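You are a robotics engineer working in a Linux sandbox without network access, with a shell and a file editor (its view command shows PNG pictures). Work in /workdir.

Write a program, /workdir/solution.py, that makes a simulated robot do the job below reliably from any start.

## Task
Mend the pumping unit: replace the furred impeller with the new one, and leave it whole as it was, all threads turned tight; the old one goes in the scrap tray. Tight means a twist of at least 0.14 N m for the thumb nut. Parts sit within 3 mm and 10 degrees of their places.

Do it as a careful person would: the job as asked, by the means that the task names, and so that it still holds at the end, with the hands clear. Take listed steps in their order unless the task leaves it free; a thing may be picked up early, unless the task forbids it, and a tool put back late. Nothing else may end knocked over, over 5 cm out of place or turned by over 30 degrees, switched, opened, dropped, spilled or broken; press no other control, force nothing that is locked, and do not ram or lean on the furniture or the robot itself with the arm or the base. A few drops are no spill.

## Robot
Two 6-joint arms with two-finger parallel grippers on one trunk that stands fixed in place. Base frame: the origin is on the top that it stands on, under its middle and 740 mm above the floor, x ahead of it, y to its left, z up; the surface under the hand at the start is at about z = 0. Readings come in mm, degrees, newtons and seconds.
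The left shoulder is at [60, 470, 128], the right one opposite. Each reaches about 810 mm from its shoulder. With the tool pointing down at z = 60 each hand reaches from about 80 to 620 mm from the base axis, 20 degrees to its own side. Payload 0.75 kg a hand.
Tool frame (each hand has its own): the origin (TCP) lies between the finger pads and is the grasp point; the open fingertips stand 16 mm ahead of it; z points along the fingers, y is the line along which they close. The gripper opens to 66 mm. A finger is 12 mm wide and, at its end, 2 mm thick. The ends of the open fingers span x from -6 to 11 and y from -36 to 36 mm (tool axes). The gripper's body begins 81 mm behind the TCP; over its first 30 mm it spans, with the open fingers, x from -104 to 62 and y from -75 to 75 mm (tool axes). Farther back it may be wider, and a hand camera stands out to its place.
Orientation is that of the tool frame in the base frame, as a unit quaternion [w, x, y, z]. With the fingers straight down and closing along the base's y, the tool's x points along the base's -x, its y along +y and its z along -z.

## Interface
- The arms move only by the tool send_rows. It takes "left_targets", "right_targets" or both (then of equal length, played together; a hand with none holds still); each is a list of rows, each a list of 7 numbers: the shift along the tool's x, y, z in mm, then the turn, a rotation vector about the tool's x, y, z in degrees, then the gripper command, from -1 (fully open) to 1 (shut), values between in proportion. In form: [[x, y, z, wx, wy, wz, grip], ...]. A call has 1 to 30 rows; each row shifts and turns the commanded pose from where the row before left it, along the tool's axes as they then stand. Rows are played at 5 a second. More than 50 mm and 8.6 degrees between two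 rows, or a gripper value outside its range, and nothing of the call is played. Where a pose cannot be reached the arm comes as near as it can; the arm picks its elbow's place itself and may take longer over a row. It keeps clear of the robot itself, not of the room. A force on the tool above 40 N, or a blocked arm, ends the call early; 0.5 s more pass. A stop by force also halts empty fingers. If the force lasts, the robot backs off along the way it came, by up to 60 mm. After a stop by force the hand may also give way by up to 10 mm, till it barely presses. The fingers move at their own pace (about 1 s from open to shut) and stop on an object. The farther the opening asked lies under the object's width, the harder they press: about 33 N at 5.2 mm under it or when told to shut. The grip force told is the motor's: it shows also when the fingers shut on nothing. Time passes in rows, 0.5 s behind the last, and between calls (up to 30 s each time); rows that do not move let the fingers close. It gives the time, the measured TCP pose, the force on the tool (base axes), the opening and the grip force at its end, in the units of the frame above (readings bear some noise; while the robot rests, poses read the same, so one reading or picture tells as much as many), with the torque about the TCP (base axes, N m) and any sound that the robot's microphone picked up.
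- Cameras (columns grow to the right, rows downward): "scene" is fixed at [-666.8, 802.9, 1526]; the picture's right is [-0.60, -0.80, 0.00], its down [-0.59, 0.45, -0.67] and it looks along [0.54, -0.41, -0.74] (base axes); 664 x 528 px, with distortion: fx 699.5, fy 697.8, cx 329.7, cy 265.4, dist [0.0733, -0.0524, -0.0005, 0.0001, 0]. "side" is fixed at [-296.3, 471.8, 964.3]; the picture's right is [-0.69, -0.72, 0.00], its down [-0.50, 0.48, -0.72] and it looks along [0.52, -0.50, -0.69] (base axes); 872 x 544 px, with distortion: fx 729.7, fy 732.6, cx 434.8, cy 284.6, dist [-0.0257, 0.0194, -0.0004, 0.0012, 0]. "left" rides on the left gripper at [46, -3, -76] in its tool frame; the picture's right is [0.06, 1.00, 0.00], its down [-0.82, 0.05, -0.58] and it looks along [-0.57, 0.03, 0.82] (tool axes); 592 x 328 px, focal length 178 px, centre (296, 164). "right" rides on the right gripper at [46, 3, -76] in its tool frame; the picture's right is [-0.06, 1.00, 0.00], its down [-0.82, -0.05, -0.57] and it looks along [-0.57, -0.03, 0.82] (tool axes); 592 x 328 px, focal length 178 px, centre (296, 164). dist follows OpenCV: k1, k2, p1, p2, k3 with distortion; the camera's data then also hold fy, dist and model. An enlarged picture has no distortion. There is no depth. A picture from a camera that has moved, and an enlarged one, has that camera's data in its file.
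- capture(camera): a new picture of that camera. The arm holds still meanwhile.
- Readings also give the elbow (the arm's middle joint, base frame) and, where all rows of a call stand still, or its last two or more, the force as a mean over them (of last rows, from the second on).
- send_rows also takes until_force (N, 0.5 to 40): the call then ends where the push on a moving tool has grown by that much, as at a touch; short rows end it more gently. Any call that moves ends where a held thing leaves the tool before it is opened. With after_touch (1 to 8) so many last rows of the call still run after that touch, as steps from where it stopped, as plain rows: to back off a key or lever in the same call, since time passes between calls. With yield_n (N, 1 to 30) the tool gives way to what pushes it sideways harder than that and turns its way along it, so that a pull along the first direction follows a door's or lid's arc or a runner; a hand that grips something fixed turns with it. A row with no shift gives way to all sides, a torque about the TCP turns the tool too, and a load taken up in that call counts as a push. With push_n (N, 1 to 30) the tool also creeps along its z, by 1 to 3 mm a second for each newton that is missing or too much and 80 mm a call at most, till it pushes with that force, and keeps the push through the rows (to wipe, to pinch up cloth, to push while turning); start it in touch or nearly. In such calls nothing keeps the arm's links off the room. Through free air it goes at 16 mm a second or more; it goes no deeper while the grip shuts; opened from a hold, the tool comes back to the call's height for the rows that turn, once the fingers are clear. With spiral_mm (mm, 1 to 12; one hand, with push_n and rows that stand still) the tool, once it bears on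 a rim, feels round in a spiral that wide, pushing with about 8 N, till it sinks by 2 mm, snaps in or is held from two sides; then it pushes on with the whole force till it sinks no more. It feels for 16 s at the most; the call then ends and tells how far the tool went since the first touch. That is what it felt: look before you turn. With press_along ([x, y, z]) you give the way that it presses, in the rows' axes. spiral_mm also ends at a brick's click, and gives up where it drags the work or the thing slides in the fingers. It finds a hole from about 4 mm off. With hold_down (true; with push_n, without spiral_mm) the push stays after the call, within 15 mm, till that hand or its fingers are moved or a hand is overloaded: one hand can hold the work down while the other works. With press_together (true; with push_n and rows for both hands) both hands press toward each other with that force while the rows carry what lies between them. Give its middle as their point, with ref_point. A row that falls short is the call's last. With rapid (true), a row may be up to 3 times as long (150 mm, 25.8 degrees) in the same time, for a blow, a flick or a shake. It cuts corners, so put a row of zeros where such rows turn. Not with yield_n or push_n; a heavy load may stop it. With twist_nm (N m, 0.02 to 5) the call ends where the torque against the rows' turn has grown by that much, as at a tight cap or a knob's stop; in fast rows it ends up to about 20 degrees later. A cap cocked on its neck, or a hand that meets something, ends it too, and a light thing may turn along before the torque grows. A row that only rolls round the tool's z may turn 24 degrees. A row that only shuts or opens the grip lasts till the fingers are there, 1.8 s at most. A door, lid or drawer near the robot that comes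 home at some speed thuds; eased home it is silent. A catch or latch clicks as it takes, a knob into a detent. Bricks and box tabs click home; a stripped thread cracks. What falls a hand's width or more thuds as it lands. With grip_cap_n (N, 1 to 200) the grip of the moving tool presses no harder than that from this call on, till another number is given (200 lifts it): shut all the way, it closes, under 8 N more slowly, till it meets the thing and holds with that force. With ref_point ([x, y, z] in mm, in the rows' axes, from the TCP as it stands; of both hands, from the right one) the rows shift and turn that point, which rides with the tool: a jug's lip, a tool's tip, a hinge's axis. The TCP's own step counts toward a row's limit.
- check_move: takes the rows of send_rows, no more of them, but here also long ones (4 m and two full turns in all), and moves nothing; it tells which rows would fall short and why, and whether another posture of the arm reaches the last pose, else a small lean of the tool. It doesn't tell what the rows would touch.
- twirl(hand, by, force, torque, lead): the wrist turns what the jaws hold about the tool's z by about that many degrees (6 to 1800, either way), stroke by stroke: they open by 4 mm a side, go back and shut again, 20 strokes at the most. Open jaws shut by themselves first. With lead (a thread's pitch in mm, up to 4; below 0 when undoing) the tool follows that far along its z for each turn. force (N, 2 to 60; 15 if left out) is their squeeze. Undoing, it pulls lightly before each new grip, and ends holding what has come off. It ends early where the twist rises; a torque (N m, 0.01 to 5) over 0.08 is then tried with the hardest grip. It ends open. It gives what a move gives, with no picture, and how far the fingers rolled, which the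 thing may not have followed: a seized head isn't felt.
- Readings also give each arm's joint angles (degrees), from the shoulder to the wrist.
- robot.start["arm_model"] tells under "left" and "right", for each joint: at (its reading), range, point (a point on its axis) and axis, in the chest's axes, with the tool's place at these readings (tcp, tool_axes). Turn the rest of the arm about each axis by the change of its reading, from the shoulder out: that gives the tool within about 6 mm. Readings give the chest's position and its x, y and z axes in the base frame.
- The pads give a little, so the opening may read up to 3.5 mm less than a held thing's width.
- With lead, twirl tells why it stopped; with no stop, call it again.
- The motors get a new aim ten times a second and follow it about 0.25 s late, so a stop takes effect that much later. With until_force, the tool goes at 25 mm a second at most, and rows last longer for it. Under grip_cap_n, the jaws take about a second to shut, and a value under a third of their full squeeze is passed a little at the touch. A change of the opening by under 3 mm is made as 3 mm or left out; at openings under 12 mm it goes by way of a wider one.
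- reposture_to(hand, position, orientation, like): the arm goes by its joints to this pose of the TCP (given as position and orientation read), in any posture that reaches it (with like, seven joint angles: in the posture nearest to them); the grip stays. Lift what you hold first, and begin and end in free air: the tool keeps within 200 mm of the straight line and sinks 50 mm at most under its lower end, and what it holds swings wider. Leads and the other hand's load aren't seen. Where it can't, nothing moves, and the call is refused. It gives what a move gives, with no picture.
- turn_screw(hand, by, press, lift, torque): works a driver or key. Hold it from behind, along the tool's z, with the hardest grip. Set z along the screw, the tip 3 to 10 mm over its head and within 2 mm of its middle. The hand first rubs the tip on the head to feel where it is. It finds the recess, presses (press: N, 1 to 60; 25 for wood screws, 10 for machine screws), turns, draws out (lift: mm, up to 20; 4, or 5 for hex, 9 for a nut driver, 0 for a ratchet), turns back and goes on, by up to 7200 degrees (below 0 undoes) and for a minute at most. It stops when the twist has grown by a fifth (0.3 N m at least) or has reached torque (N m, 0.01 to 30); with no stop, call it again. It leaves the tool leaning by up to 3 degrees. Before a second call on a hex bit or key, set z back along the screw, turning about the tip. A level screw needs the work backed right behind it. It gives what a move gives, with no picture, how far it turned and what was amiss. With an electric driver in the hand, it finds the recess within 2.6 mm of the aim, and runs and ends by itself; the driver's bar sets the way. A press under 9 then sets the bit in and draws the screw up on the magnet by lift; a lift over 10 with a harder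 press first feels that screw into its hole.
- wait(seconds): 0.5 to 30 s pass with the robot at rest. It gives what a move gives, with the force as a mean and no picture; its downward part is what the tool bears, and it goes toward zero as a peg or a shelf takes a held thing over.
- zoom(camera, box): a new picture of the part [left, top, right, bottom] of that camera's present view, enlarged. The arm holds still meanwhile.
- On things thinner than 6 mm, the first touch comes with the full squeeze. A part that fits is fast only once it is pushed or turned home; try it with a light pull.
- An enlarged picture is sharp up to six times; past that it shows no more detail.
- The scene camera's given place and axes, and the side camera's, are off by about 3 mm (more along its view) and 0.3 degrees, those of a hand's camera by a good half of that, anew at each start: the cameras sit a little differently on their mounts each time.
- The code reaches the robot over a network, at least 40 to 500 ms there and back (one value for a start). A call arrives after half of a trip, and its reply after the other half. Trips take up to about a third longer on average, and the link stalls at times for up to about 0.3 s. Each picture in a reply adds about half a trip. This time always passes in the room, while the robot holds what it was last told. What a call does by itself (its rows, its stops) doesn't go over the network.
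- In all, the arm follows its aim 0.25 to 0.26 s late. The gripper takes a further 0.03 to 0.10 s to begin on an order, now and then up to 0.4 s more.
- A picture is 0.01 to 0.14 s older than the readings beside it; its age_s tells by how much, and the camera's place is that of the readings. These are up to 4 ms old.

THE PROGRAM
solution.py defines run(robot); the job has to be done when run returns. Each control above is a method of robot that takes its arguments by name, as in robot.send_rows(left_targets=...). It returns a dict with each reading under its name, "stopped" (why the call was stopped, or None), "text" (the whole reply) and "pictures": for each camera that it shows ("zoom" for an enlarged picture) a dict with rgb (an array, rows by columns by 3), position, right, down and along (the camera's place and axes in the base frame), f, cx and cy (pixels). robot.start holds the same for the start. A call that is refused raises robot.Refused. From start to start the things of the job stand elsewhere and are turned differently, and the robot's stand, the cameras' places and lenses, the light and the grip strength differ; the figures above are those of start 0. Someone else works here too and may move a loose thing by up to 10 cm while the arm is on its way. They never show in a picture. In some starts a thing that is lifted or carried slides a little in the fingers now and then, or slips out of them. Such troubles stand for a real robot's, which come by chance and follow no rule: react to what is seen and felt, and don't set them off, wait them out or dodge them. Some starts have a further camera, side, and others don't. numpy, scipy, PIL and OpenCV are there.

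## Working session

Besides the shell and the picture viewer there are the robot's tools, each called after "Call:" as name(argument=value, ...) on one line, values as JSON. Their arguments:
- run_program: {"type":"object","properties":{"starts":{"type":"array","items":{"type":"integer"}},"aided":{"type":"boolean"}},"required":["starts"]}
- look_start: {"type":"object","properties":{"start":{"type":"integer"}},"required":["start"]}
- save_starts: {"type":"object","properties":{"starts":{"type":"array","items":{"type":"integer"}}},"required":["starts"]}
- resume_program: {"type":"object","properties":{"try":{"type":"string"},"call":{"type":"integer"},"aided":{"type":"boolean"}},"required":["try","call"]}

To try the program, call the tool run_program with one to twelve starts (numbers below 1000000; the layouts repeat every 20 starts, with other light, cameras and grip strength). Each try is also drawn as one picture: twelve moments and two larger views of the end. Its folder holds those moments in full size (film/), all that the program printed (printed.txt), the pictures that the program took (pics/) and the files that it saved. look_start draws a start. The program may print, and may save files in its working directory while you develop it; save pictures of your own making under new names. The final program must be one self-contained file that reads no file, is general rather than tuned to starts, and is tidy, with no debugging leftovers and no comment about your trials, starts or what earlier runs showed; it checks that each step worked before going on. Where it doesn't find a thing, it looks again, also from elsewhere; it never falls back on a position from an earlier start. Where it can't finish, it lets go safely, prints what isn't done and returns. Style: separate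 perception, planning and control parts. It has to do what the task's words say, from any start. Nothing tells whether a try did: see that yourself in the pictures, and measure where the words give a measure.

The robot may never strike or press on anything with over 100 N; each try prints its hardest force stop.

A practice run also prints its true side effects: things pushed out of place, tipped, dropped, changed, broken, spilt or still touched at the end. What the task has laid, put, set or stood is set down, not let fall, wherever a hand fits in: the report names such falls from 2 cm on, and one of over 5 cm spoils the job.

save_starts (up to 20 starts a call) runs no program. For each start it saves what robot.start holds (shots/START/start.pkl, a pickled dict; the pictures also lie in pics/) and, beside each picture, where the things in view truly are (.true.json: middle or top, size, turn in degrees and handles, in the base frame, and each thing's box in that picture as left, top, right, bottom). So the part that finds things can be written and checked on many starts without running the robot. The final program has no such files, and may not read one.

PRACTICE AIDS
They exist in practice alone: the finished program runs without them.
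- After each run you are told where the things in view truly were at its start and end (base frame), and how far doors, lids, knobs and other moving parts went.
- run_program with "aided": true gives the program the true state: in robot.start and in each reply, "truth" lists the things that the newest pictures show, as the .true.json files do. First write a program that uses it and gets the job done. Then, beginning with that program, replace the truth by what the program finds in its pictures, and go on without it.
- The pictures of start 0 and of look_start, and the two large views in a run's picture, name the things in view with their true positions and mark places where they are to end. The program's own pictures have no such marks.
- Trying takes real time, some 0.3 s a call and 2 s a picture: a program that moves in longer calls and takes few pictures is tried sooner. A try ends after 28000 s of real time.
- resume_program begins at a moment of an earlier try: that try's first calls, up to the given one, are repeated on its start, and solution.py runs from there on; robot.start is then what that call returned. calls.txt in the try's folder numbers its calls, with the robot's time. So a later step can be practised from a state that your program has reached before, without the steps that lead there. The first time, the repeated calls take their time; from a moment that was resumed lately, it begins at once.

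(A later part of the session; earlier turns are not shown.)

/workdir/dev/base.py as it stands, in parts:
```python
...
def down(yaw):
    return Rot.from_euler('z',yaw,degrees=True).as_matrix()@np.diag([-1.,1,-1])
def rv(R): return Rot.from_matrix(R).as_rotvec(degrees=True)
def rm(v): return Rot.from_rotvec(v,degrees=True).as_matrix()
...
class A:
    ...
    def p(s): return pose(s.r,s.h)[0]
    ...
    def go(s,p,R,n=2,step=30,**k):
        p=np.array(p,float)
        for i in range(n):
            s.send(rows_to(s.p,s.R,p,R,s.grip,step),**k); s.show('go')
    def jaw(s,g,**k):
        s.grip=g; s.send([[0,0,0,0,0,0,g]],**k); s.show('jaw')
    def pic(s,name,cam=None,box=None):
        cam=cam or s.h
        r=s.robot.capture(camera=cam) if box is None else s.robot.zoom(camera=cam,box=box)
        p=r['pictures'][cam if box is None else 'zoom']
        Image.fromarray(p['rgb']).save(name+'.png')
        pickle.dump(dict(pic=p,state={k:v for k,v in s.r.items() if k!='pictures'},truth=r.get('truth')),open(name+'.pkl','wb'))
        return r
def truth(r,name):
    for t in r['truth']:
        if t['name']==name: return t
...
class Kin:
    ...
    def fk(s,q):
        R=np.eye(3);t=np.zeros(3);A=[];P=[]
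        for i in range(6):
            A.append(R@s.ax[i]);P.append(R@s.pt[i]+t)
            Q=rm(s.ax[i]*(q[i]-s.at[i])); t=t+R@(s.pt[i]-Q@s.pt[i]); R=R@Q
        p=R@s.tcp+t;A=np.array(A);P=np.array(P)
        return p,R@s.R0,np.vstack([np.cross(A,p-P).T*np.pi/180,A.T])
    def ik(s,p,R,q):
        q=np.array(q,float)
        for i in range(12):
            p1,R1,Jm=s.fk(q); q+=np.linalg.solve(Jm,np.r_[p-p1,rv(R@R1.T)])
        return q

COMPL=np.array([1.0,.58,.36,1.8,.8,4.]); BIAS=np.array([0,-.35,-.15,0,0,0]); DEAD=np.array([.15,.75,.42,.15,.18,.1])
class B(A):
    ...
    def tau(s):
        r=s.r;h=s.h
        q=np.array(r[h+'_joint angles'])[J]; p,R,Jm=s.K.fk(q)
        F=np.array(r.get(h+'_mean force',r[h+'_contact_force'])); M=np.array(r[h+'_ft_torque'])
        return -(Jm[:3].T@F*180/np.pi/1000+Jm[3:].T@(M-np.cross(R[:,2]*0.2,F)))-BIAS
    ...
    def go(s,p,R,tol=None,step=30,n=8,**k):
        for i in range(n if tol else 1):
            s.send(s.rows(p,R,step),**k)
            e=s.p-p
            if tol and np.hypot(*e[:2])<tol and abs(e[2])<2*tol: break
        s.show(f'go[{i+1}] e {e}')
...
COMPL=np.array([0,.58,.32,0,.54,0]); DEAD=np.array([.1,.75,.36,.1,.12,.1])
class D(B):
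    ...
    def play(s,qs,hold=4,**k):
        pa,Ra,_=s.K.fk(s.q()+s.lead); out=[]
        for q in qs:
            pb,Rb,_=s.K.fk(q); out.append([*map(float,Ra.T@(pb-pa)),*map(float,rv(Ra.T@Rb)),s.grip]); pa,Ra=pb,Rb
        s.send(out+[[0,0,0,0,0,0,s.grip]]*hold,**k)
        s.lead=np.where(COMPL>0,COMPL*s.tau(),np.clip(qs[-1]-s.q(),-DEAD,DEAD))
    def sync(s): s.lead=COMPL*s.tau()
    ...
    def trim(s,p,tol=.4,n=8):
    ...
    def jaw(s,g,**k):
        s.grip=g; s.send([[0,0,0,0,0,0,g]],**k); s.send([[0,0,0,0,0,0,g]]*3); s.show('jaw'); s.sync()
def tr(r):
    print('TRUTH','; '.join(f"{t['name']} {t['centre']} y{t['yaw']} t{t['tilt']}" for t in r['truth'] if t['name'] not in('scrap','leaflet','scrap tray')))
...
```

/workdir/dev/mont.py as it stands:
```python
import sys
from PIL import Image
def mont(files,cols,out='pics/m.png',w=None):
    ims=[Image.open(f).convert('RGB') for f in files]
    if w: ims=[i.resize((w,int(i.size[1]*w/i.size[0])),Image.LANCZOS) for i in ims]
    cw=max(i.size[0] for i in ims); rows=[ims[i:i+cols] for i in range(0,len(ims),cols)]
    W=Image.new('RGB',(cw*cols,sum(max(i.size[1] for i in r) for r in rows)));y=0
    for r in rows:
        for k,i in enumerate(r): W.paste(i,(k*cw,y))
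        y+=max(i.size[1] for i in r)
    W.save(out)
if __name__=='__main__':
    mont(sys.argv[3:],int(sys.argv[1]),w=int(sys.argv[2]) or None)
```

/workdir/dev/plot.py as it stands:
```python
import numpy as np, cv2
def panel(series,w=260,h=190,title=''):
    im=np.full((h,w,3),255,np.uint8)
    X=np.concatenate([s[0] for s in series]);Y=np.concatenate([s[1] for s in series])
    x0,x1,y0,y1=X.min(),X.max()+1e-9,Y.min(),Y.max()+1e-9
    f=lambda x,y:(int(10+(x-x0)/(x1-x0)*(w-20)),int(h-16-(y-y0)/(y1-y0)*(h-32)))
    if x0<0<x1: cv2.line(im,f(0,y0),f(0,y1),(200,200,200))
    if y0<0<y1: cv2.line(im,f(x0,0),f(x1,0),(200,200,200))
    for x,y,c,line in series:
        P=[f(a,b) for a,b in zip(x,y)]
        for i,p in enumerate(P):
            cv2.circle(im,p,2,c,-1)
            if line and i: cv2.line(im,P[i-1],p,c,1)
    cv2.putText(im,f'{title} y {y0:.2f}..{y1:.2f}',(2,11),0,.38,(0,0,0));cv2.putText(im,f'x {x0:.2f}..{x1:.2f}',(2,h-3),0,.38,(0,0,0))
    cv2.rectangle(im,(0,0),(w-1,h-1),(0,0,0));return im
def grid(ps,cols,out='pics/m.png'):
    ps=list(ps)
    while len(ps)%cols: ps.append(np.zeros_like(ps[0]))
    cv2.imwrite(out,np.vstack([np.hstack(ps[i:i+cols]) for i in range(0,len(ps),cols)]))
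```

Call:
resume_program(try="015_start9", call=131, aided=true)

```text
start 9: the program ran to its end; ended at 331 s after 50 calls; force stops 0; side effects: none; picture: runs/016_start9/film.png
truly, at the start (base frame, mm): new impeller middle [187.0, -16.0, 11.0], turned -19.0 degrees; inlet cover middle [300.0, 100.0, 166.0], turned -90.0 degrees; strainer middle [300.0, 100.0, 168.0], turned -90.0 degrees; scrap top [322.0, -190.0, 4.0], turned -61.0 degrees; leaflet middle [489.0, 454.0, 133.0], turned -95.0 degrees; scrap tray middle [322.0, -190.0, 13.0], turned -61.0 degrees
truly, at the end (base frame, mm): new impeller middle [187.0, -16.0, 11.0], turned -19.0 degrees; thumb nut middle [120.0, 203.0, 7.0], turned -109.0 degrees; inlet cover middle [192.0, 225.0, 12.0], turned -90.0 degrees; strainer middle [300.0, 260.0, 34.0], turned -90.0 degrees; furred impeller middle [300.0, 100.0, 154.0], turned -82.0 degrees; scrap top [322.0, -190.0, 4.0], turned -61.0 degrees; scrap tray middle [322.0, -190.0, 13.0], turned -61.0 degrees; leaflet middle [489.0, 454.0, 133.0], turned -95.0 degrees
-84.0, 'tilt': 1, 'foot_top_z': [142.0, 164.0]}
[300.   98.7 170.4] [1.1, 1.79, -15.03] [ 0.79 -5.49 -3.79 -0.03  0.57  0.05] 16.8 31.9 None {'name': 'furred impeller', 'centre': [300.0, 100.0, 153.0], 'size': [52.0, 52.0, 21.0], 'yaw': -84.0, 'tilt': 1, 'foot_top_z': [142.0, 164.0]}
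[300.   98.7 170.4] [1.08, 1.59, -14.75] [ 0.74 -5.43 -3.72  0.03  0.55  0.04] 16.8 32.4 None {'name': 'furred impeller', 'centre': [300.0, 100.0, 153.0], 'size': [52.0, 52.0, 21.0], 'yaw': -84.0, 'tilt': 1, 'foot_top_z': [142.0, 164.0]}
[300.1  98.7 170.4] [-0.06, 3.77, -16.58] [ 0.86 -5.66 -4.34 -0.02  0.55  0.03] 16.8 32.1 None {'name': 'furred impeller', 'centre': [300.0, 100.0, 153.0], 'size': [52.0, 52.0, 21.0], 'yaw': -84.0, 'tilt': 1, 'foot_top_z': [142.0, 164.0]}
[300.1  98.7 170.5] [-0.27, 3.9, -17.5] [ 0.8  -6.02 -4.61  0.    0.56  0.04] 16.8 31.8 None {'name': 'furred impeller', 'centre': [300.0, 100.0, 153.0], 'size': [52.0, 52.0, 21.0], 'yaw': -84.0, 'tilt': 1, 'foot_top_z': [142.0, 164.0]}
[300.1  98.6 170.5] [-0.54, 3.37, -19.13] [ 0.56 -6.8  -5.08  0.03  0.57  0.05] 16.8 32.1 None {'name': 'furred impeller', 'centre': [300.0, 100.0, 153.0], 'size': [52.0, 52.0, 21.0], 'yaw': -84.0, 'tilt': 1, 'foot_top_z': [142.0, 164.0]}
[300.1  98.6 170.5] [1.31, 1.13, -19.01] [ 0.69 -7.47 -4.98 -0.03  0.56  0.07] 16.8 31.4 None {'name': 'furred impeller', 'centre': [300.0, 100.0, 153.0], 'size': [52.0, 52.0, 21.0], 'yaw': -84.0, 'tilt': 1, 'foot_top_z': [142.0, 164.0]}
[300.1  98.6 170.6] [1.31, 1.9, -21.1] [ 0.92 -8.18 -5.55 -0.02  0.63  0.03] 16.8 31.8 None {'name': 'furred impeller', 'centre': [300.0, 100.0, 153.0], 'size': [52.0, 52.0, 21.0], 'yaw': -84.0, 'tilt': 1, 'foot_top_z': [142.0, 164.0]}
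go e [  3.5  -0.5 -39.1] [4.46 2.34 0.18] t 324.8 p [300.5  98.  170.9] rot [ 4.33  0.94 40.88] F [3.7, 2.6, -23.0] T [-0.71, -0.43, -0.02] open 16.8 32.2 
TRUTH new impeller [187.0, -16.0, 11.0] y-19.0 t0; thumb nut [120.0, 203.0, 7.0] y-109.0 t0; inlet cover [192.0, 225.0, 12.0] y-90.0 t0; strainer [300.0, 260.0, 34.0] y-90.0 t0; furred impeller [300.0, 100.0, 153.0] y-84.0 t2
go e [ -2.7  -1.7 -42.7] [ 5.3   4.36 -0.3 ] t 327.5 p [294.3  96.8 207.3] rot [ 5.85  2.58 40.39] F [1.9, -2.8, 2.4] T [0.17, 0.2, 0.0] open 0.0 25.4 stopped in row 5 (left hand): the held thing left the tool; the commanded pose is now the measured one
go e [ 1.   1.5 -6.8] [ 1.31  0.93 -0.32] t 330.1 p [201.  201.5 243.2] rot [ 0.82  0.7  40.39] F [4.2, -6.1, 4.1] T [0.16, 0.13, -0.03] open 0.0 25.3
```

```bash
cd /workdir; sed "s/ t [0-9.]* / /; s/new imp[^;]*;//; s/inlet cover[^;]*;//; s/strainer[^;]*;//; s/thumb[^;]*;//; s/'name.*centre'//; s/'size.*'yaw'//; s/'foot.*//" runs/016_start9/printed.txt | cut -c1-170;  python3 dev/mont.py 2 600 runs/016_start9/{f2,f3,f4,f5s}.png
```

```text
jaw p [297.1  99.  197.7] rot [-0.34  0.34  0.57] F [5.6, -6.8, 1.2] T [0.19, 0.19, -0.02] open 29.2 0.1 
go e [ 0.7 -0.3 -1.5] [ 0.26 -0.2  -0.2 ] p [297.7  98.2 188.5] rot [-0.59  0.   40.49] F [5.5, -10.1, 3.0] T [0.17, 0.22, -0.02] open 29.2 0.0 
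trim [-0.7  0.3] [0.6 0. ] [ 0.7 -0.1] [ 0.1 -0.3] p [296.9  98.8 188.5] rot [-0.59  0.12 40.96] F [3.0, -7.7, 1.9] T [0.25, 0.13, 0.02] open 29.2 0.1 
go e [0.2 0.7 2. ] [-0.07  0.05 -0.1 ] p [297.2  99.2 177. ] rot [-0.82  0.35 40.6 ] F [3.5, -5.1, 2.5] T [0.2, 0.22, 0.0] open 29.2 0.1 
trim [-0.2 -0.7] [-0.1 -0.9] [ 0.2 -0.9] [0.2 1. ] [0.5 0.3] [0.4 0.2] [-0.4 -0.4] [-0.1 -0.4] p [296.9  98.8 175.5] rot [-1.05  0.47 40.49] F [0.5, -0.3, 1.0] T [0.09, 0
go e [-0.2 -0.3  6.3] [-0.53 -0.37 -0.2 ] p [296.8  98.2 169.3] rot [-1.4   0.12 40.49] F [0.6, -0.5, 13.3] T [-0.05, 0.1, -0.04] open 28.9 0.0 
trim [0.2 0.3] p [296.8  98.2 169.3] rot [-1.4   0.12 40.49] F [0.6, -0.5, 13.3] T [-0.05, 0.1, -0.04] open 28.9 0.0 
jaw p [299.8  98.8 170.1] rot [-1.76 -0.35 40.85] F [3.9, -2.8, 14.4] T [0.18, 0.11, -0.06] open 16.8 32.3 
[299.8  98.8 170.1] [4.38, -4.49, 14.05] [ 0.51  4.72  4.27  0.04 -0.26  0.03] 16.8 32.1 None {: [300.0, 100.0, 153.0], : -84.0, 'tilt': 1, 
[299.8  98.8 170.1] [0.08, 2.84, 5.09] [ 0.65  3.46  1.92 -0.    0.33  0.05] 16.8 31.7 None {: [300.0, 100.0, 153.0], : -84.0, 'tilt': 1, 
[299.8  98.8 170.1] [-0.67, 3.24, 4.64] [0.49 3.41 1.73 0.07 0.3  0.03] 16.8 32.0 None {: [300.0, 100.0, 153.0], : -84.0, 'tilt': 1, 
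[299.8  98.8 170.1] [-1.47, 3.92, 2.36] [0.34 2.76 1.12 0.06 0.39 0.05] 16.8 31.9 None {: [300.0, 100.0, 153.0], : -84.0, 'tilt': 1, 
[299.8  98.8 170.1] [-0.95, 4.92, 0.68] [ 0.77  2.17  0.61 -0.03  0.4   0.05] 16.8 31.9 None {: [300.0, 100.0, 153.0], : -84.0, 'tilt': 1, 
[299.8  98.8 170.1] [-0.89, 4.66, -0.43] [ 0.72  1.63  0.28 -0.    0.4   0.06] 16.8 31.9 None {: [300.0, 100.0, 153.0], : -84.0, 'tilt': 1, 
[299.9  98.8 170.1] [-0.72, 4.45, -1.51] [0.73 1.13 0.01 0.02 0.44 0.06] 16.8 31.8 None {: [300.0, 100.0, 153.0], : -84.0, 'tilt': 1, 
[299.9  98.8 170.1] [-0.93, 4.85, -2.47] [ 0.76  0.84 -0.26  0.03  0.47  0.05] 16.8 32.1 None {: [300.0, 100.0, 153.0], : -84.0, 'tilt': 1, 
[299.9  98.8 170.1] [-0.78, 4.68, -3.64] [ 0.8   0.29 -0.59  0.    0.48  0.03] 16.8 32.4 None {: [300.0, 100.0, 153.0], : -84.0, 'tilt': 1, 
[299.9  98.8 170.2] [-0.83, 4.31, -5.74] [ 0.66 -0.67 -1.17 -0.01  0.51  0.06] 16.8 31.8 None {: [300.0, 100.0, 153.0], : -84.0, 'tilt': 1, 
[300.   98.8 170.2] [-0.43, 4.06, -5.65] [ 0.75 -0.82 -1.21  0.01  0.43  0.06] 16.8 31.9 None {: [300.0, 100.0, 153.0], : -84.0, 'tilt': 1, 
[300.   98.8 170.2] [1.0, 1.86, -7.23] [ 0.76 -2.07 -1.53 -0.    0.51  0.05] 16.8 31.8 None {: [300.0, 100.0, 153.0], : -84.0, 'tilt': 1, 
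[300.   98.8 170.2] [1.31, 1.32, -6.65] [ 0.79 -2.   -1.37 -0.02  0.47  0.01] 16.8 31.9 None {: [300.0, 100.0, 153.0], : -84.0, 'tilt': 1, 
[300.   98.8 170.2] [1.19, 1.94, -9.14] [ 0.85 -2.92 -2.1  -0.02  0.5   0.05] 16.8 32.1 None {: [300.0, 100.0, 153.0], : -84.0, 'tilt': 1, 
[300.   98.8 170.3] [0.7, 2.11, -10.48] [ 0.69 -3.4  -2.5   0.    0.52  0.07] 16.8 31.9 None {: [300.0, 100.0, 153.0], : -84.0, 'tilt': 1, 
[300.   98.8 170.3] [0.76, 2.16, -11.82] [ 0.73 -3.98 -2.89 -0.    0.53  0.07] 16.8 32.0 None {: [300.0, 100.0, 153.0], : -84.0, 'tilt': 1, 
[300.   98.8 170.3] [0.8, 2.51, -12.71] [ 0.86 -4.27 -3.12 -0.02  0.58  0.04] 16.8 32.0 None {: [300.0, 100.0, 153.0], : -84.0, 'tilt': 1, 
[300.   98.7 170.3] [0.26, 2.0, -14.24] [ 0.54 -5.   -3.6  -0.03  0.55  0.04] 16.8 32.0 None {: [300.0, 100.0, 153.0], : -84.0, 'tilt': 1, 
[300.   98.7 170.4] [1.1, 1.79, -15.03] [ 0.79 -5.49 -3.79 -0.03  0.57  0.05] 16.8 31.9 None {: [300.0, 100.0, 153.0], : -84.0, 'tilt': 1, 
[300.   98.7 170.4] [1.08, 1.59, -14.75] [ 0.74 -5.43 -3.72  0.03  0.55  0.04] 16.8 32.4 None {: [300.0, 100.0, 153.0], : -84.0, 'tilt': 1, 
[300.1  98.7 170.4] [-0.06, 3.77, -16.58] [ 0.86 -5.66 -4.34 -0.02  0.55  0.03] 16.8 32.1 None {: [300.0, 100.0, 153.0], : -84.0, 'tilt': 1, 
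[300.1  98.7 170.5] [-0.27, 3.9, -17.5] [ 0.8  -6.02 -4.61  0.    0.56  0.04] 16.8 31.8 None {: [300.0, 100.0, 153.0], : -84.0, 'tilt': 1, 
[300.1  98.6 170.5] [-0.54, 3.37, -19.13] [ 0.56 -6.8  -5.08  0.03  0.57  0.05] 16.8 32.1 None {: [300.0, 100.0, 153.0], : -84.0, 'tilt': 1, 
[300.1  98.6 170.5] [1.31, 1.13, -19.01] [ 0.69 -7.47 -4.98 -0.03  0.56  0.07] 16.8 31.4 None {: [300.0, 100.0, 153.0], : -84.0, 'tilt': 1, 
[300.1  98.6 170.6] [1.31, 1.9, -21.1] [ 0.92 -8.18 -5.55 -0.02  0.63  0.03] 16.8 31.8 None {: [300.0, 100.0, 153.0], : -84.0, 'tilt': 1, 
go e [  3.5  -0.5 -39.1] [4.46 2.34 0.18] p [300.5  98.  170.9] rot [ 4.33  0.94 40.88] F [3.7, 2.6, -23.0] T [-0.71, -0.43, -0.02] open 16.8 32.2 
TRUTH     furred impeller [300.0, 100.0, 153.0] y-84.0 t2
go e [ -2.7  -1.7 -42.7] [ 5.3   4.36 -0.3 ] p [294.3  96.8 207.3] rot [ 5.85  2.58 40.39] F [1.9, -2.8, 2.4] T [0.17, 0.2, 0.0] open 0.0 25.4 stopped in row 5 (left hand
go e [ 1.   1.5 -6.8] [ 1.31  0.93 -0.32] p [201.  201.5 243.2] rot [ 0.82  0.7  40.39] F [4.2, -6.1, 4.1] T [0.16, 0.13, -0.03] open 0.0 25.3 
```

View /workdir/pics/m.png

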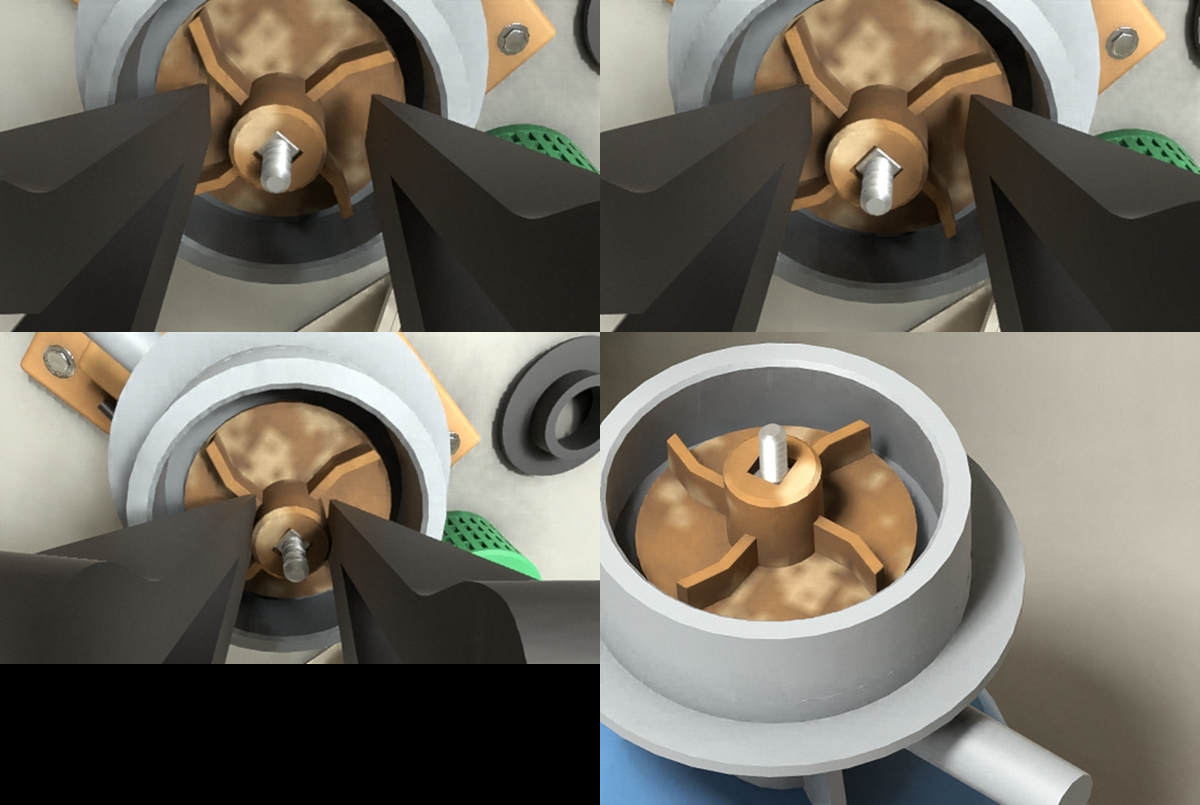

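```bash
cd /workdir; cat > dev/e12.py <<'E'
def run(robot):
    a=D(robot,'left')
    X,Y=299.5,98.8
    R=rm([-.8,0,.7])@down(33)
    a.jaw(.24)
    a.go([X,Y,190],R); a.trim([X,Y])
    a.go([X,Y,175],R,step=3); a.trim([X,Y])
    a.go([X,Y,164],R,step=2); a.trim([X,Y]); a.pic('f2',box=[226,90,366,200])
    a.jaw(1,grip_cap_n=200); a.pic('f3',box=[226,90,366,200])
    z0=a.p[2]
    for i in range(12):
        a.lead=a.lead*0
        q=a.q(); Jm=a.K.fk(q)[2]
        w=Jm[2]*180/np.pi/1000   # torque per newton of pull
        d=np.linalg.solve(Jm,[0,0,1,0,0,0])
        step=w*COMPL*2+d*.5+(np.sign(d)*DEAD-COMPL*a.tau())*(i==0)*[0,1,1,0,1,0]
        a.play([q+step]); t=truth(a.r,'furred impeller')
        print(a.p,rv(a.R@R.T),a.r['left_mean force'],a.tau(),a.r['left_opening'],a.r['stopped'],t['centre'][2],t['yaw'],t['tilt'])
        if a.p[2]>z0+6: break
    a.sync()
    a.go([X,Y,210],R,step=3)
    tr(a.pic('f4',box=[226,50,366,190]))
    a.go([X,Y,250],R); a.go([200,200,250],R)
    a.pic('f5s','scene',box=[290,245,350,300])
E
cat dev/base.py dev/e12.py > solution.py
```

```text
(no output)
```

Call:
resume_program(try="015_start9", call=131, aided=true)

```text
start 9: the program ran to its end; ended at 297 s after 29 calls; force stops 0; side effects: none; picture: runs/017_start9/film.png
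truly, at the start (base frame, mm): new impeller middle [187.0, -16.0, 11.0], turned -19.0 degrees; inlet cover middle [300.0, 100.0, 166.0], turned -90.0 degrees; strainer middle [300.0, 100.0, 168.0], turned -90.0 degrees; scrap top [322.0, -190.0, 4.0], turned -61.0 degrees; leaflet middle [489.0, 454.0, 133.0], turned -95.0 degrees; scrap tray middle [322.0, -190.0, 13.0], turned -61.0 degrees
truly, at the end (base frame, mm): new impeller middle [187.0, -16.0, 11.0], turned -19.0 degrees; thumb nut middle [120.0, 203.0, 7.0], turned -109.0 degrees; inlet cover middle [192.0, 225.0, 12.0], turned -90.0 degrees; strainer middle [300.0, 260.0, 34.0], turned -90.0 degrees; furred impeller middle [300.0, 100.0, 160.0], turned -83.0 degrees; scrap top [322.0, -190.0, 4.0], turned -61.0 degrees; scrap tray middle [322.0, -190.0, 13.0], turned -61.0 degrees; leaflet middle [489.0, 454.0, 133.0], turned -95.0 degrees
jaw t 246.4 p [297.1  99.  197.7] rot [-0.34  0.34  0.57] F [5.6, -6.8, 1.2] T [0.19, 0.19, -0.02] open 25.0 0.1 
go e [0.  0.2 0.9] [ 0.14 -0.19  0.02] t 249.3 p [299.5  99.  190.9] rot [-0.7   0.   33.72] F [4.0, -8.2, 3.0] T [0.14, 0.2, -0.02] open 25.0 0.0 
trim [ 0.  -0.2] t 249.3 p [299.5  99.  190.9] rot [-0.7   0.   33.72] F [4.0, -8.2, 3.0] T [0.14, 0.2, -0.02] open 25.0 0.0 
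go e [ 0.6  1.4 -0.4] [-0.   -0.12  0.27] t 252.2 p [300.1 100.2 174.6] rot [-0.81  0.12 33.97] F [1.3, -0.7, 2.0] T [0.02, 0.06, -0.02] open 25.0 0.1 
trim [-0.6 -1.4] [-0.6 -0.9] [ 0.6 -0.1] [0.5 0. ] [0.4 0.1] [0.3 0.2] t 261.4 p [299.2  98.6 174.5] rot [-1.05  0.12 33.97] F [-1.5, 1.6, -0.9] T [0.08, 0.12, 0.01] open 25.0 0.0 
go e [-0.1 -0.7  5.6] [-0.74 -0.46  0.27] t 264.2 p [299.4  98.1 169.6] rot [-1.63  0.   33.97] F [2.4, -3.8, 14.2] T [0.13, 0.16, -0.02] open 24.6 0.0 
trim [0.1 0.7] [0.2 0.5] [0.2 0.5] [0.2 0.4] [0.2 0.4] [0.2 0.4] [0.2 0.3] t 275.5 p [299.3  98.5 169.5] rot [-1.51  0.12 33.82] F [2.9, -6.1, 12.9] T [0.02, 0.08, 0.0] open 25.4 1.2 
jaw t 279.1 p [299.9  98.4 169.9] rot [-1.74  0.23 33.6 ] F [2.4, -3.8, 11.7] T [0.13, 0.04, 0.0] open 16.8 32.2 
[300.1  99.4 172.4] [-0.69 -0.21  0.13] [-1.71, 0.59, -21.69] [-0.46 -8.73 -6.33 -0.07  0.04 -0.02] 16.4 None 155.0 -88.0 1
[300.1  99.5 173.8] [-0.69 -0.21  0.13] [-3.76, 4.03, -24.86] [-0.4  -8.9  -7.15 -0.07  0.28 -0.01] 16.4 None 156.0 -88.0 1
[300.1  99.4 174.5] [-0.8  -0.24  0.02] [-1.43, 0.43, -22.51] [-0.39 -9.14 -6.55 -0.08  0.05 -0.03] 16.4 None 157.0 -88.0 1
[300.4  99.5 176.2] [-0.84 -0.13 -0.09] [0.36, -2.66, -23.03] [ -0.49 -10.25  -6.62   0.06   0.05  -0.02] 16.4 None 158.0 -88.0 1
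go e [  1.5  -1.  -33.8] [3.36 2.22 0.  ] t 291.4 p [301.   97.8 176.2] rot [ 3.14  1.39 33.71] F [-6.0, 6.6, -16.3] T [-0.52, -0.28, -0.11] open 16.4 32.4 
TRUTH new impeller [187.0, -16.0, 11.0] y-19.0 t0; thumb nut [120.0, 203.0, 7.0] y-109.0 t0; inlet cover [192.0, 225.0, 12.0] y-90.0 t0; strainer [300.0, 260.0, 34.0] y-90.0 t0; furred impeller [300.0, 100.0, 159.0] y-88.0 t3
go e [  2.8  -1.8 -21.5] [2.62 1.52 0.48] t 294.1 p [302.3  97.  228.5] rot [ 2.21  0.93 34.18] F [4.3, -6.0, 4.8] T [0.21, 0.21, -0.02] open 0.0 23.4 stopped in row 5 (left hand): the held thing left the tool; the commanded pose is now the measured one
go e [-0.4  0.8 -5.1] [1.54 0.71 0.12] t 296.7 p [199.6 200.8 244.9] rot [ 0.93  0.46 33.83] F [4.2, -6.7, 3.2] T [0.21, 0.08, -0.01] open 0.0 23.8
```

```bash
cd /workdir; head -9 runs/017_start9/printed.txt | cut -c1-200;  python3 dev/mont.py 2 600 runs/017_start9/{f2,f3,f4,f5s}.png
```

```text
jaw t 246.4 p [297.1  99.  197.7] rot [-0.34  0.34  0.57] F [5.6, -6.8, 1.2] T [0.19, 0.19, -0.02] open 25.0 0.1 
go e [0.  0.2 0.9] [ 0.14 -0.19  0.02] t 249.3 p [299.5  99.  190.9] rot [-0.7   0.   33.72] F [4.0, -8.2, 3.0] T [0.14, 0.2, -0.02] open 25.0 0.0 
trim [ 0.  -0.2] t 249.3 p [299.5  99.  190.9] rot [-0.7   0.   33.72] F [4.0, -8.2, 3.0] T [0.14, 0.2, -0.02] open 25.0 0.0 
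go e [ 0.6  1.4 -0.4] [-0.   -0.12  0.27] t 252.2 p [300.1 100.2 174.6] rot [-0.81  0.12 33.97] F [1.3, -0.7, 2.0] T [0.02, 0.06, -0.02] open 25.0 0.1 
trim [-0.6 -1.4] [-0.6 -0.9] [ 0.6 -0.1] [0.5 0. ] [0.4 0.1] [0.3 0.2] t 261.4 p [299.2  98.6 174.5] rot [-1.05  0.12 33.97] F [-1.5, 1.6, -0.9] T [0.08, 0.12, 0.01] open 25.0 0.0 
go e [-0.1 -0.7  5.6] [-0.74 -0.46  0.27] t 264.2 p [299.4  98.1 169.6] rot [-1.63  0.   33.97] F [2.4, -3.8, 14.2] T [0.13, 0.16, -0.02] open 24.6 0.0 
trim [0.1 0.7] [0.2 0.5] [0.2 0.5] [0.2 0.4] [0.2 0.4] [0.2 0.4] [0.2 0.3] t 275.5 p [299.3  98.5 169.5] rot [-1.51  0.12 33.82] F [2.9, -6.1, 12.9] T [0.02, 0.08, 0.0] open 25.4 1.2 
jaw t 279.1 p [299.9  98.4 169.9] rot [-1.74  0.23 33.6 ] F [2.4, -3.8, 11.7] T [0.13, 0.04, 0.0] open 16.8 32.2 
[300.1  99.4 172.4] [-0.69 -0.21  0.13] [-1.71, 0.59, -21.69] [-0.46 -8.73 -6.33 -0.07  0.04 -0.02] 16.4 None 155.0 -88.0 1
```

View /workdir/pics/m.png

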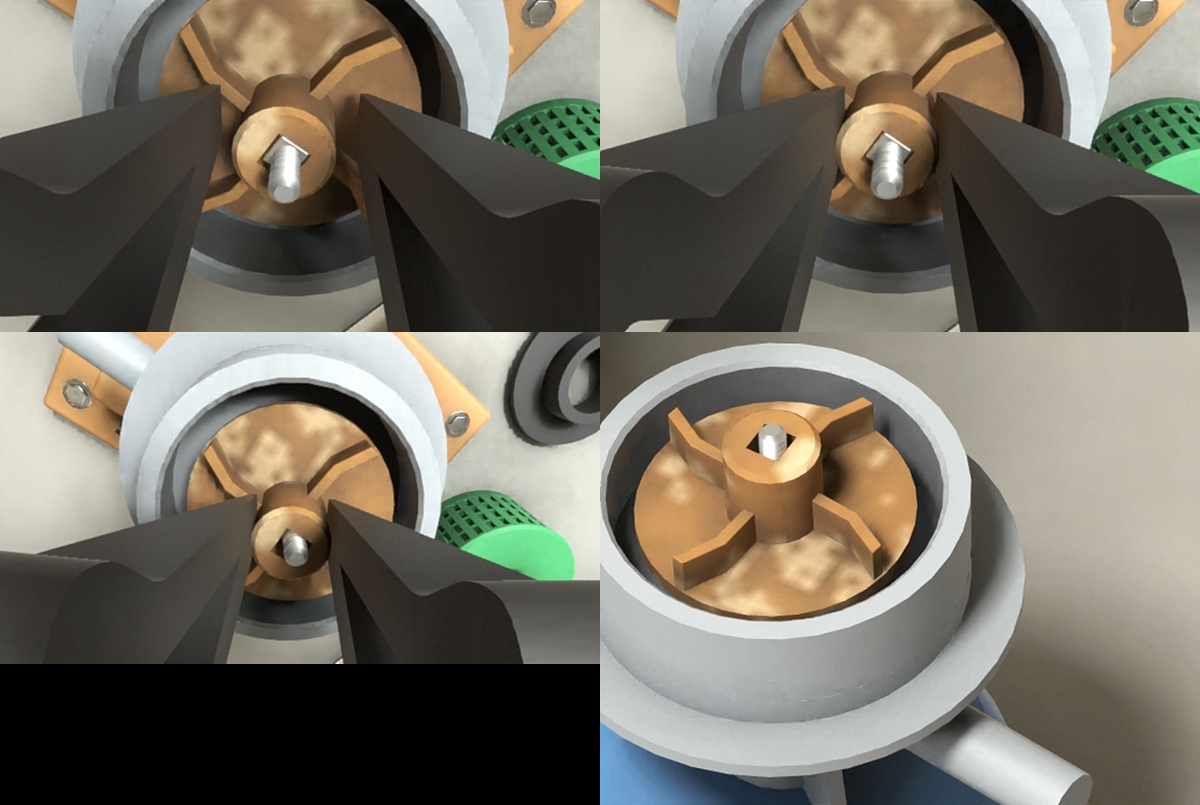

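```bash
cd /workdir; cat > dev/e12.py <<'E'
def run(robot):
    a=D(robot,'left')
    X,Y=299.5,98.8
    R=rm([-.8,0,.7])@down(37)
    a.jaw(.24)
    a.go([X,Y,190],R); a.trim([X,Y])
    a.go([X,Y,171],R,step=3); a.trim([X,Y])
    a.jaw(1,grip_cap_n=200)
    z0=a.p[2]; p0=a.p; qc=a.q()+a.lead; log=[]
    C2=np.array([1.3,.25,.22,.7,1.2,5])
    for i in range(40):
        q=a.q(); Jm=a.K.fk(q)[2]
        w=Jm[2]*180/np.pi/1000
        d=a.K.ik(np.r_[p0[:2],a.p[2]],R,q)-q
        up=np.linalg.solve(Jm,[0,0,1,0,0,0])
        mv=min(2,a.p[2]-zl) if i else 0; zl=a.p[2]
        step=w*C2*1.5+d*.6+up*mv
        a.lead=qc-q; qc=qc+step
        a.play([qc]); t=truth(a.r,'furred impeller')
        log.append(np.r_[qc,a.q(),a.tau()])
        print(a.p,rv(a.R@R.T),a.r['left_mean force'],a.r['left_opening'],a.r['stopped'],t['centre'][2],t['yaw'],t['tilt'])
        if a.p[2]>z0+35 or a.r['stopped']: break
    np.save('log.npy',log)
    a.sync()
    a.go([X,Y,230],R,step=10)
    tr(a.pic('f4',box=[226,50,366,190]))
    a.go([X,Y,250],R); a.go([200,200,250],R)
    a.pic('f5s','scene',box=[290,245,350,300])
E
cat dev/base.py dev/e12.py > solution.py
```

```text
(no output)
```

Call:
resume_program(try="015_start9", call=131, aided=true)

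```text
start 9: the program ran to its end; ended at 334 s after 49 calls; force stops 0; side effects: cp furred is still touched; picture: runs/018_start9/film.png
truly, at the start (base frame, mm): new impeller middle [187.0, -16.0, 11.0], turned -19.0 degrees; inlet cover middle [300.0, 100.0, 166.0], turned -90.0 degrees; strainer middle [300.0, 100.0, 168.0], turned -90.0 degrees; scrap top [322.0, -190.0, 4.0], turned -61.0 degrees; leaflet middle [489.0, 454.0, 133.0], turned -95.0 degrees; scrap tray middle [322.0, -190.0, 13.0], turned -61.0 degrees
truly, at the end (base frame, mm): new impeller middle [187.0, -16.0, 11.0], turned -19.0 degrees; thumb nut middle [120.0, 203.0, 7.0], turned -109.0 degrees; inlet cover middle [192.0, 225.0, 12.0], turned -90.0 degrees; strainer middle [300.0, 260.0, 34.0], turned -90.0 degrees; furred impeller middle [200.0, 201.0, 233.0], turned -87.0 degrees; scrap top [322.0, -190.0, 4.0], turned -61.0 degrees; scrap tray middle [322.0, -190.0, 13.0], turned -61.0 degrees; leaflet middle [489.0, 454.0, 133.0], turned -95.0 degrees
 None 153.0 -89.0 0
[299.9  98.5 170.4] [ 0.29 -0.29  0.01] [-3.23, 5.13, -8.01] 16.8 None 153.0 -89.0 1
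[300.   98.5 170.5] [ 0.26 -0.18  0.  ] [-5.35, 7.56, -13.02] 16.8 None 153.0 -89.0 0
[300.   98.5 170.5] [ 0.22 -0.07  0.  ] [-2.7, 3.55, -10.45] 16.8 None 153.0 -89.0 0
[300.1  98.6 170.5] [ 0.07 -0.    0.  ] [-0.19, -0.53, -7.51] 16.8 None 153.0 -89.0 0
[300.1  98.6 170.5] [ 0.07 -0.    0.  ] [-6.16, 8.29, -17.36] 16.8 None 153.0 -89.0 0
[300.1  98.6 170.5] [ 0.07 -0.    0.  ] [-2.13, 2.05, -11.87] 16.8 None 153.0 -89.0 0
[300.1  98.6 170.6] [ 0.07 -0.    0.  ] [-4.65, 6.32, -17.96] 16.8 None 153.0 -89.0 0
[300.1  98.6 170.6] [-0.07  0.07  0.  ] [-1.61, 1.49, -15.17] 16.8 None 153.0 -89.0 0
[300.2  98.5 170.8] [-0.07  0.07  0.11] [-4.42, 5.87, -20.15] 16.8 None 153.0 -88.0 0
[300.3  98.6 170.7] [-0.07  0.07  0.11] [1.96, -3.76, -11.8] 16.8 None 153.0 -88.0 0
[300.4  98.6 170.7] [-0.22  0.14  0.11] [-0.68, 0.0, -19.81] 16.8 None 153.0 -88.0 0
[300.3  98.6 170.8] [-0.14 -0.07  0.  ] [2.85, -4.13, -12.67] 16.8 None 153.0 -89.0 0
[300.3  98.6 171. ] [-0.1  -0.18  0.  ] [-1.22, 2.81, -22.44] 16.8 None 153.0 -89.0 0
[300.5  98.4 171.7] [-0.21 -0.22  0.01] [-2.24, 3.63, -23.8] 16.8 None 154.0 -89.0 0
[300.4  98.6 172.8] [-0.21 -0.22  0.01] [-3.78, 6.25, -26.17] 16.8 None 155.0 -88.0 0
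[300.4  98.6 176.1] [ 0.04 -0.26 -0.14] [-3.68, 7.42, -26.62] 16.8 None 158.0 -88.0 0
[300.3  98.6 176.9] [-0.07 -0.29 -0.14] [-3.23, 6.59, -26.97] 16.8 None 159.0 -88.0 0
[300.4  98.7 179.6] [-0.18  0.03  0.11] [-4.4, 7.51, -27.31] 16.8 None 162.0 -88.0 0
[300.6  98.4 181.9] [-0.25 -0.11  0.11] [-0.26, 2.6, -24.75] 16.8 None 164.0 -88.0 0
[300.3  98.1 197.1] [-1.58 -1.17  0.12] [-0.23, 3.03, -22.26] 16.8 None 179.0 -87.0 2
[299.1  96.9 221.3] [-3.64 -2.24  0.06] [-1.9, 2.58, -5.06] 16.8 None 203.0 -87.0 3
go e [0.7 0.1 0.2] [ 0.   -0.15  0.11] t 327.8 p [300.2  98.9 230.2] rot [-0.82  0.12 37.81] F [-5.1, 8.2, -4.5] T [-0.28, -0.14, 0.01] open 16.8 31.8 
TRUTH new impeller [187.0, -16.0, 11.0] y-19.0 t0; thumb nut [120.0, 203.0, 7.0] y-109.0 t0; inlet cover [192.0, 225.0, 12.0] y-90.0 t0; strainer [300.0, 260.0, 34.0] y-90.0 t0; furred impeller [300.0, 100.0, 212.0] y-86.0 t3
go e [0.5 0.7 0.6] [-0.43  0.07 -0.25] t 330.4 p [300.   99.5 250.6] rot [-1.17  0.47 37.45] F [-5.8, 9.0, -5.6] T [-0.21, -0.22, 0.02] open 16.8 32.3 
go e [-0.4  0.3  0.9] [-0.1  -0.18 -0.14] t 333.1 p [199.6 200.3 250.9] rot [-0.93  0.12 37.56] F [4.3, -7.6, 3.7] T [0.22, 0.15, -0.04] open 16.8 31.5
```

```bash
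cd /workdir; sed -n 6,18p runs/018_start9/printed.txt | cut -c1-150; cat > /tmp/p.py <<'E'
import sys; sys.path.insert(0,'dev')
from plot import *
from PIL import Image
L=np.load('runs/018_start9/log.npy')
grid([panel([(L[:,j]-L[:,6+j],L[:,12+j],(0,0,255),1)],w=300,h=250,title=f'j{j}') for j in (0,1,2,4)],2,'pics/g.png')
E
python3 /tmp/p.py;  python3 dev/mont.py 3 600 runs/018_start9/{f4,f5s}.png pics/g.png
```

```text
jaw t 273.7 p [299.9  98.7 170.3] rot [-1.05  0.23 37.81] F [-0.9, 1.3, 6.8] T [0.11, 0.1, 0.0] open 16.8 32.2 
[299.9  98.7 170.3] [-0.25 -0.11  0.11] [-1.27, 1.33, 3.51] 16.8 None 153.0 -89.0 0
[299.9  98.7 170.3] [-0.18  0.03  0.11] [-5.66, 7.52, -5.87] 16.8 None 153.0 -89.0 0
[299.9  98.7 170.3] [-0.07  0.07 -0.14] [-2.85, 2.68, -1.59] 16.8 None 153.0 -89.0 0
[299.9  98.7 170.4] [-0.07  0.07 -0.14] [-6.52, 8.56, -8.59] 16.8 None 153.0 -89.0 0
[300.   98.7 170.4] [-0.07  0.07 -0.14] [-4.77, 6.38, -6.42] 16.8 None 153.0 -89.0 0
[300.   98.7 170.4] [-0.07  0.07 -0.14] [-6.0, 7.53, -12.12] 16.8 None 153.0 -89.0 0
[300.   98.6 170.4] [0.   0.22 0.  ] [-5.89, 8.29, -10.28] 16.8 None 153.0 -89.0 0
[299.9  98.5 170.4] [ 0.29 -0.29  0.01] [-3.23, 5.13, -8.01] 16.8 None 153.0 -89.0 1
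[300.   98.5 170.5] [ 0.26 -0.18  0.  ] [-5.35, 7.56, -13.02] 16.8 None 153.0 -89.0 0
[300.   98.5 170.5] [ 0.22 -0.07  0.  ] [-2.7, 3.55, -10.45] 16.8 None 153.0 -89.0 0
[300.1  98.6 170.5] [ 0.07 -0.    0.  ] [-0.19, -0.53, -7.51] 16.8 None 153.0 -89.0 0
[300.1  98.6 170.5] [ 0.07 -0.    0.  ] [-6.16, 8.29, -17.36] 16.8 None 153.0 -89.0 0
```

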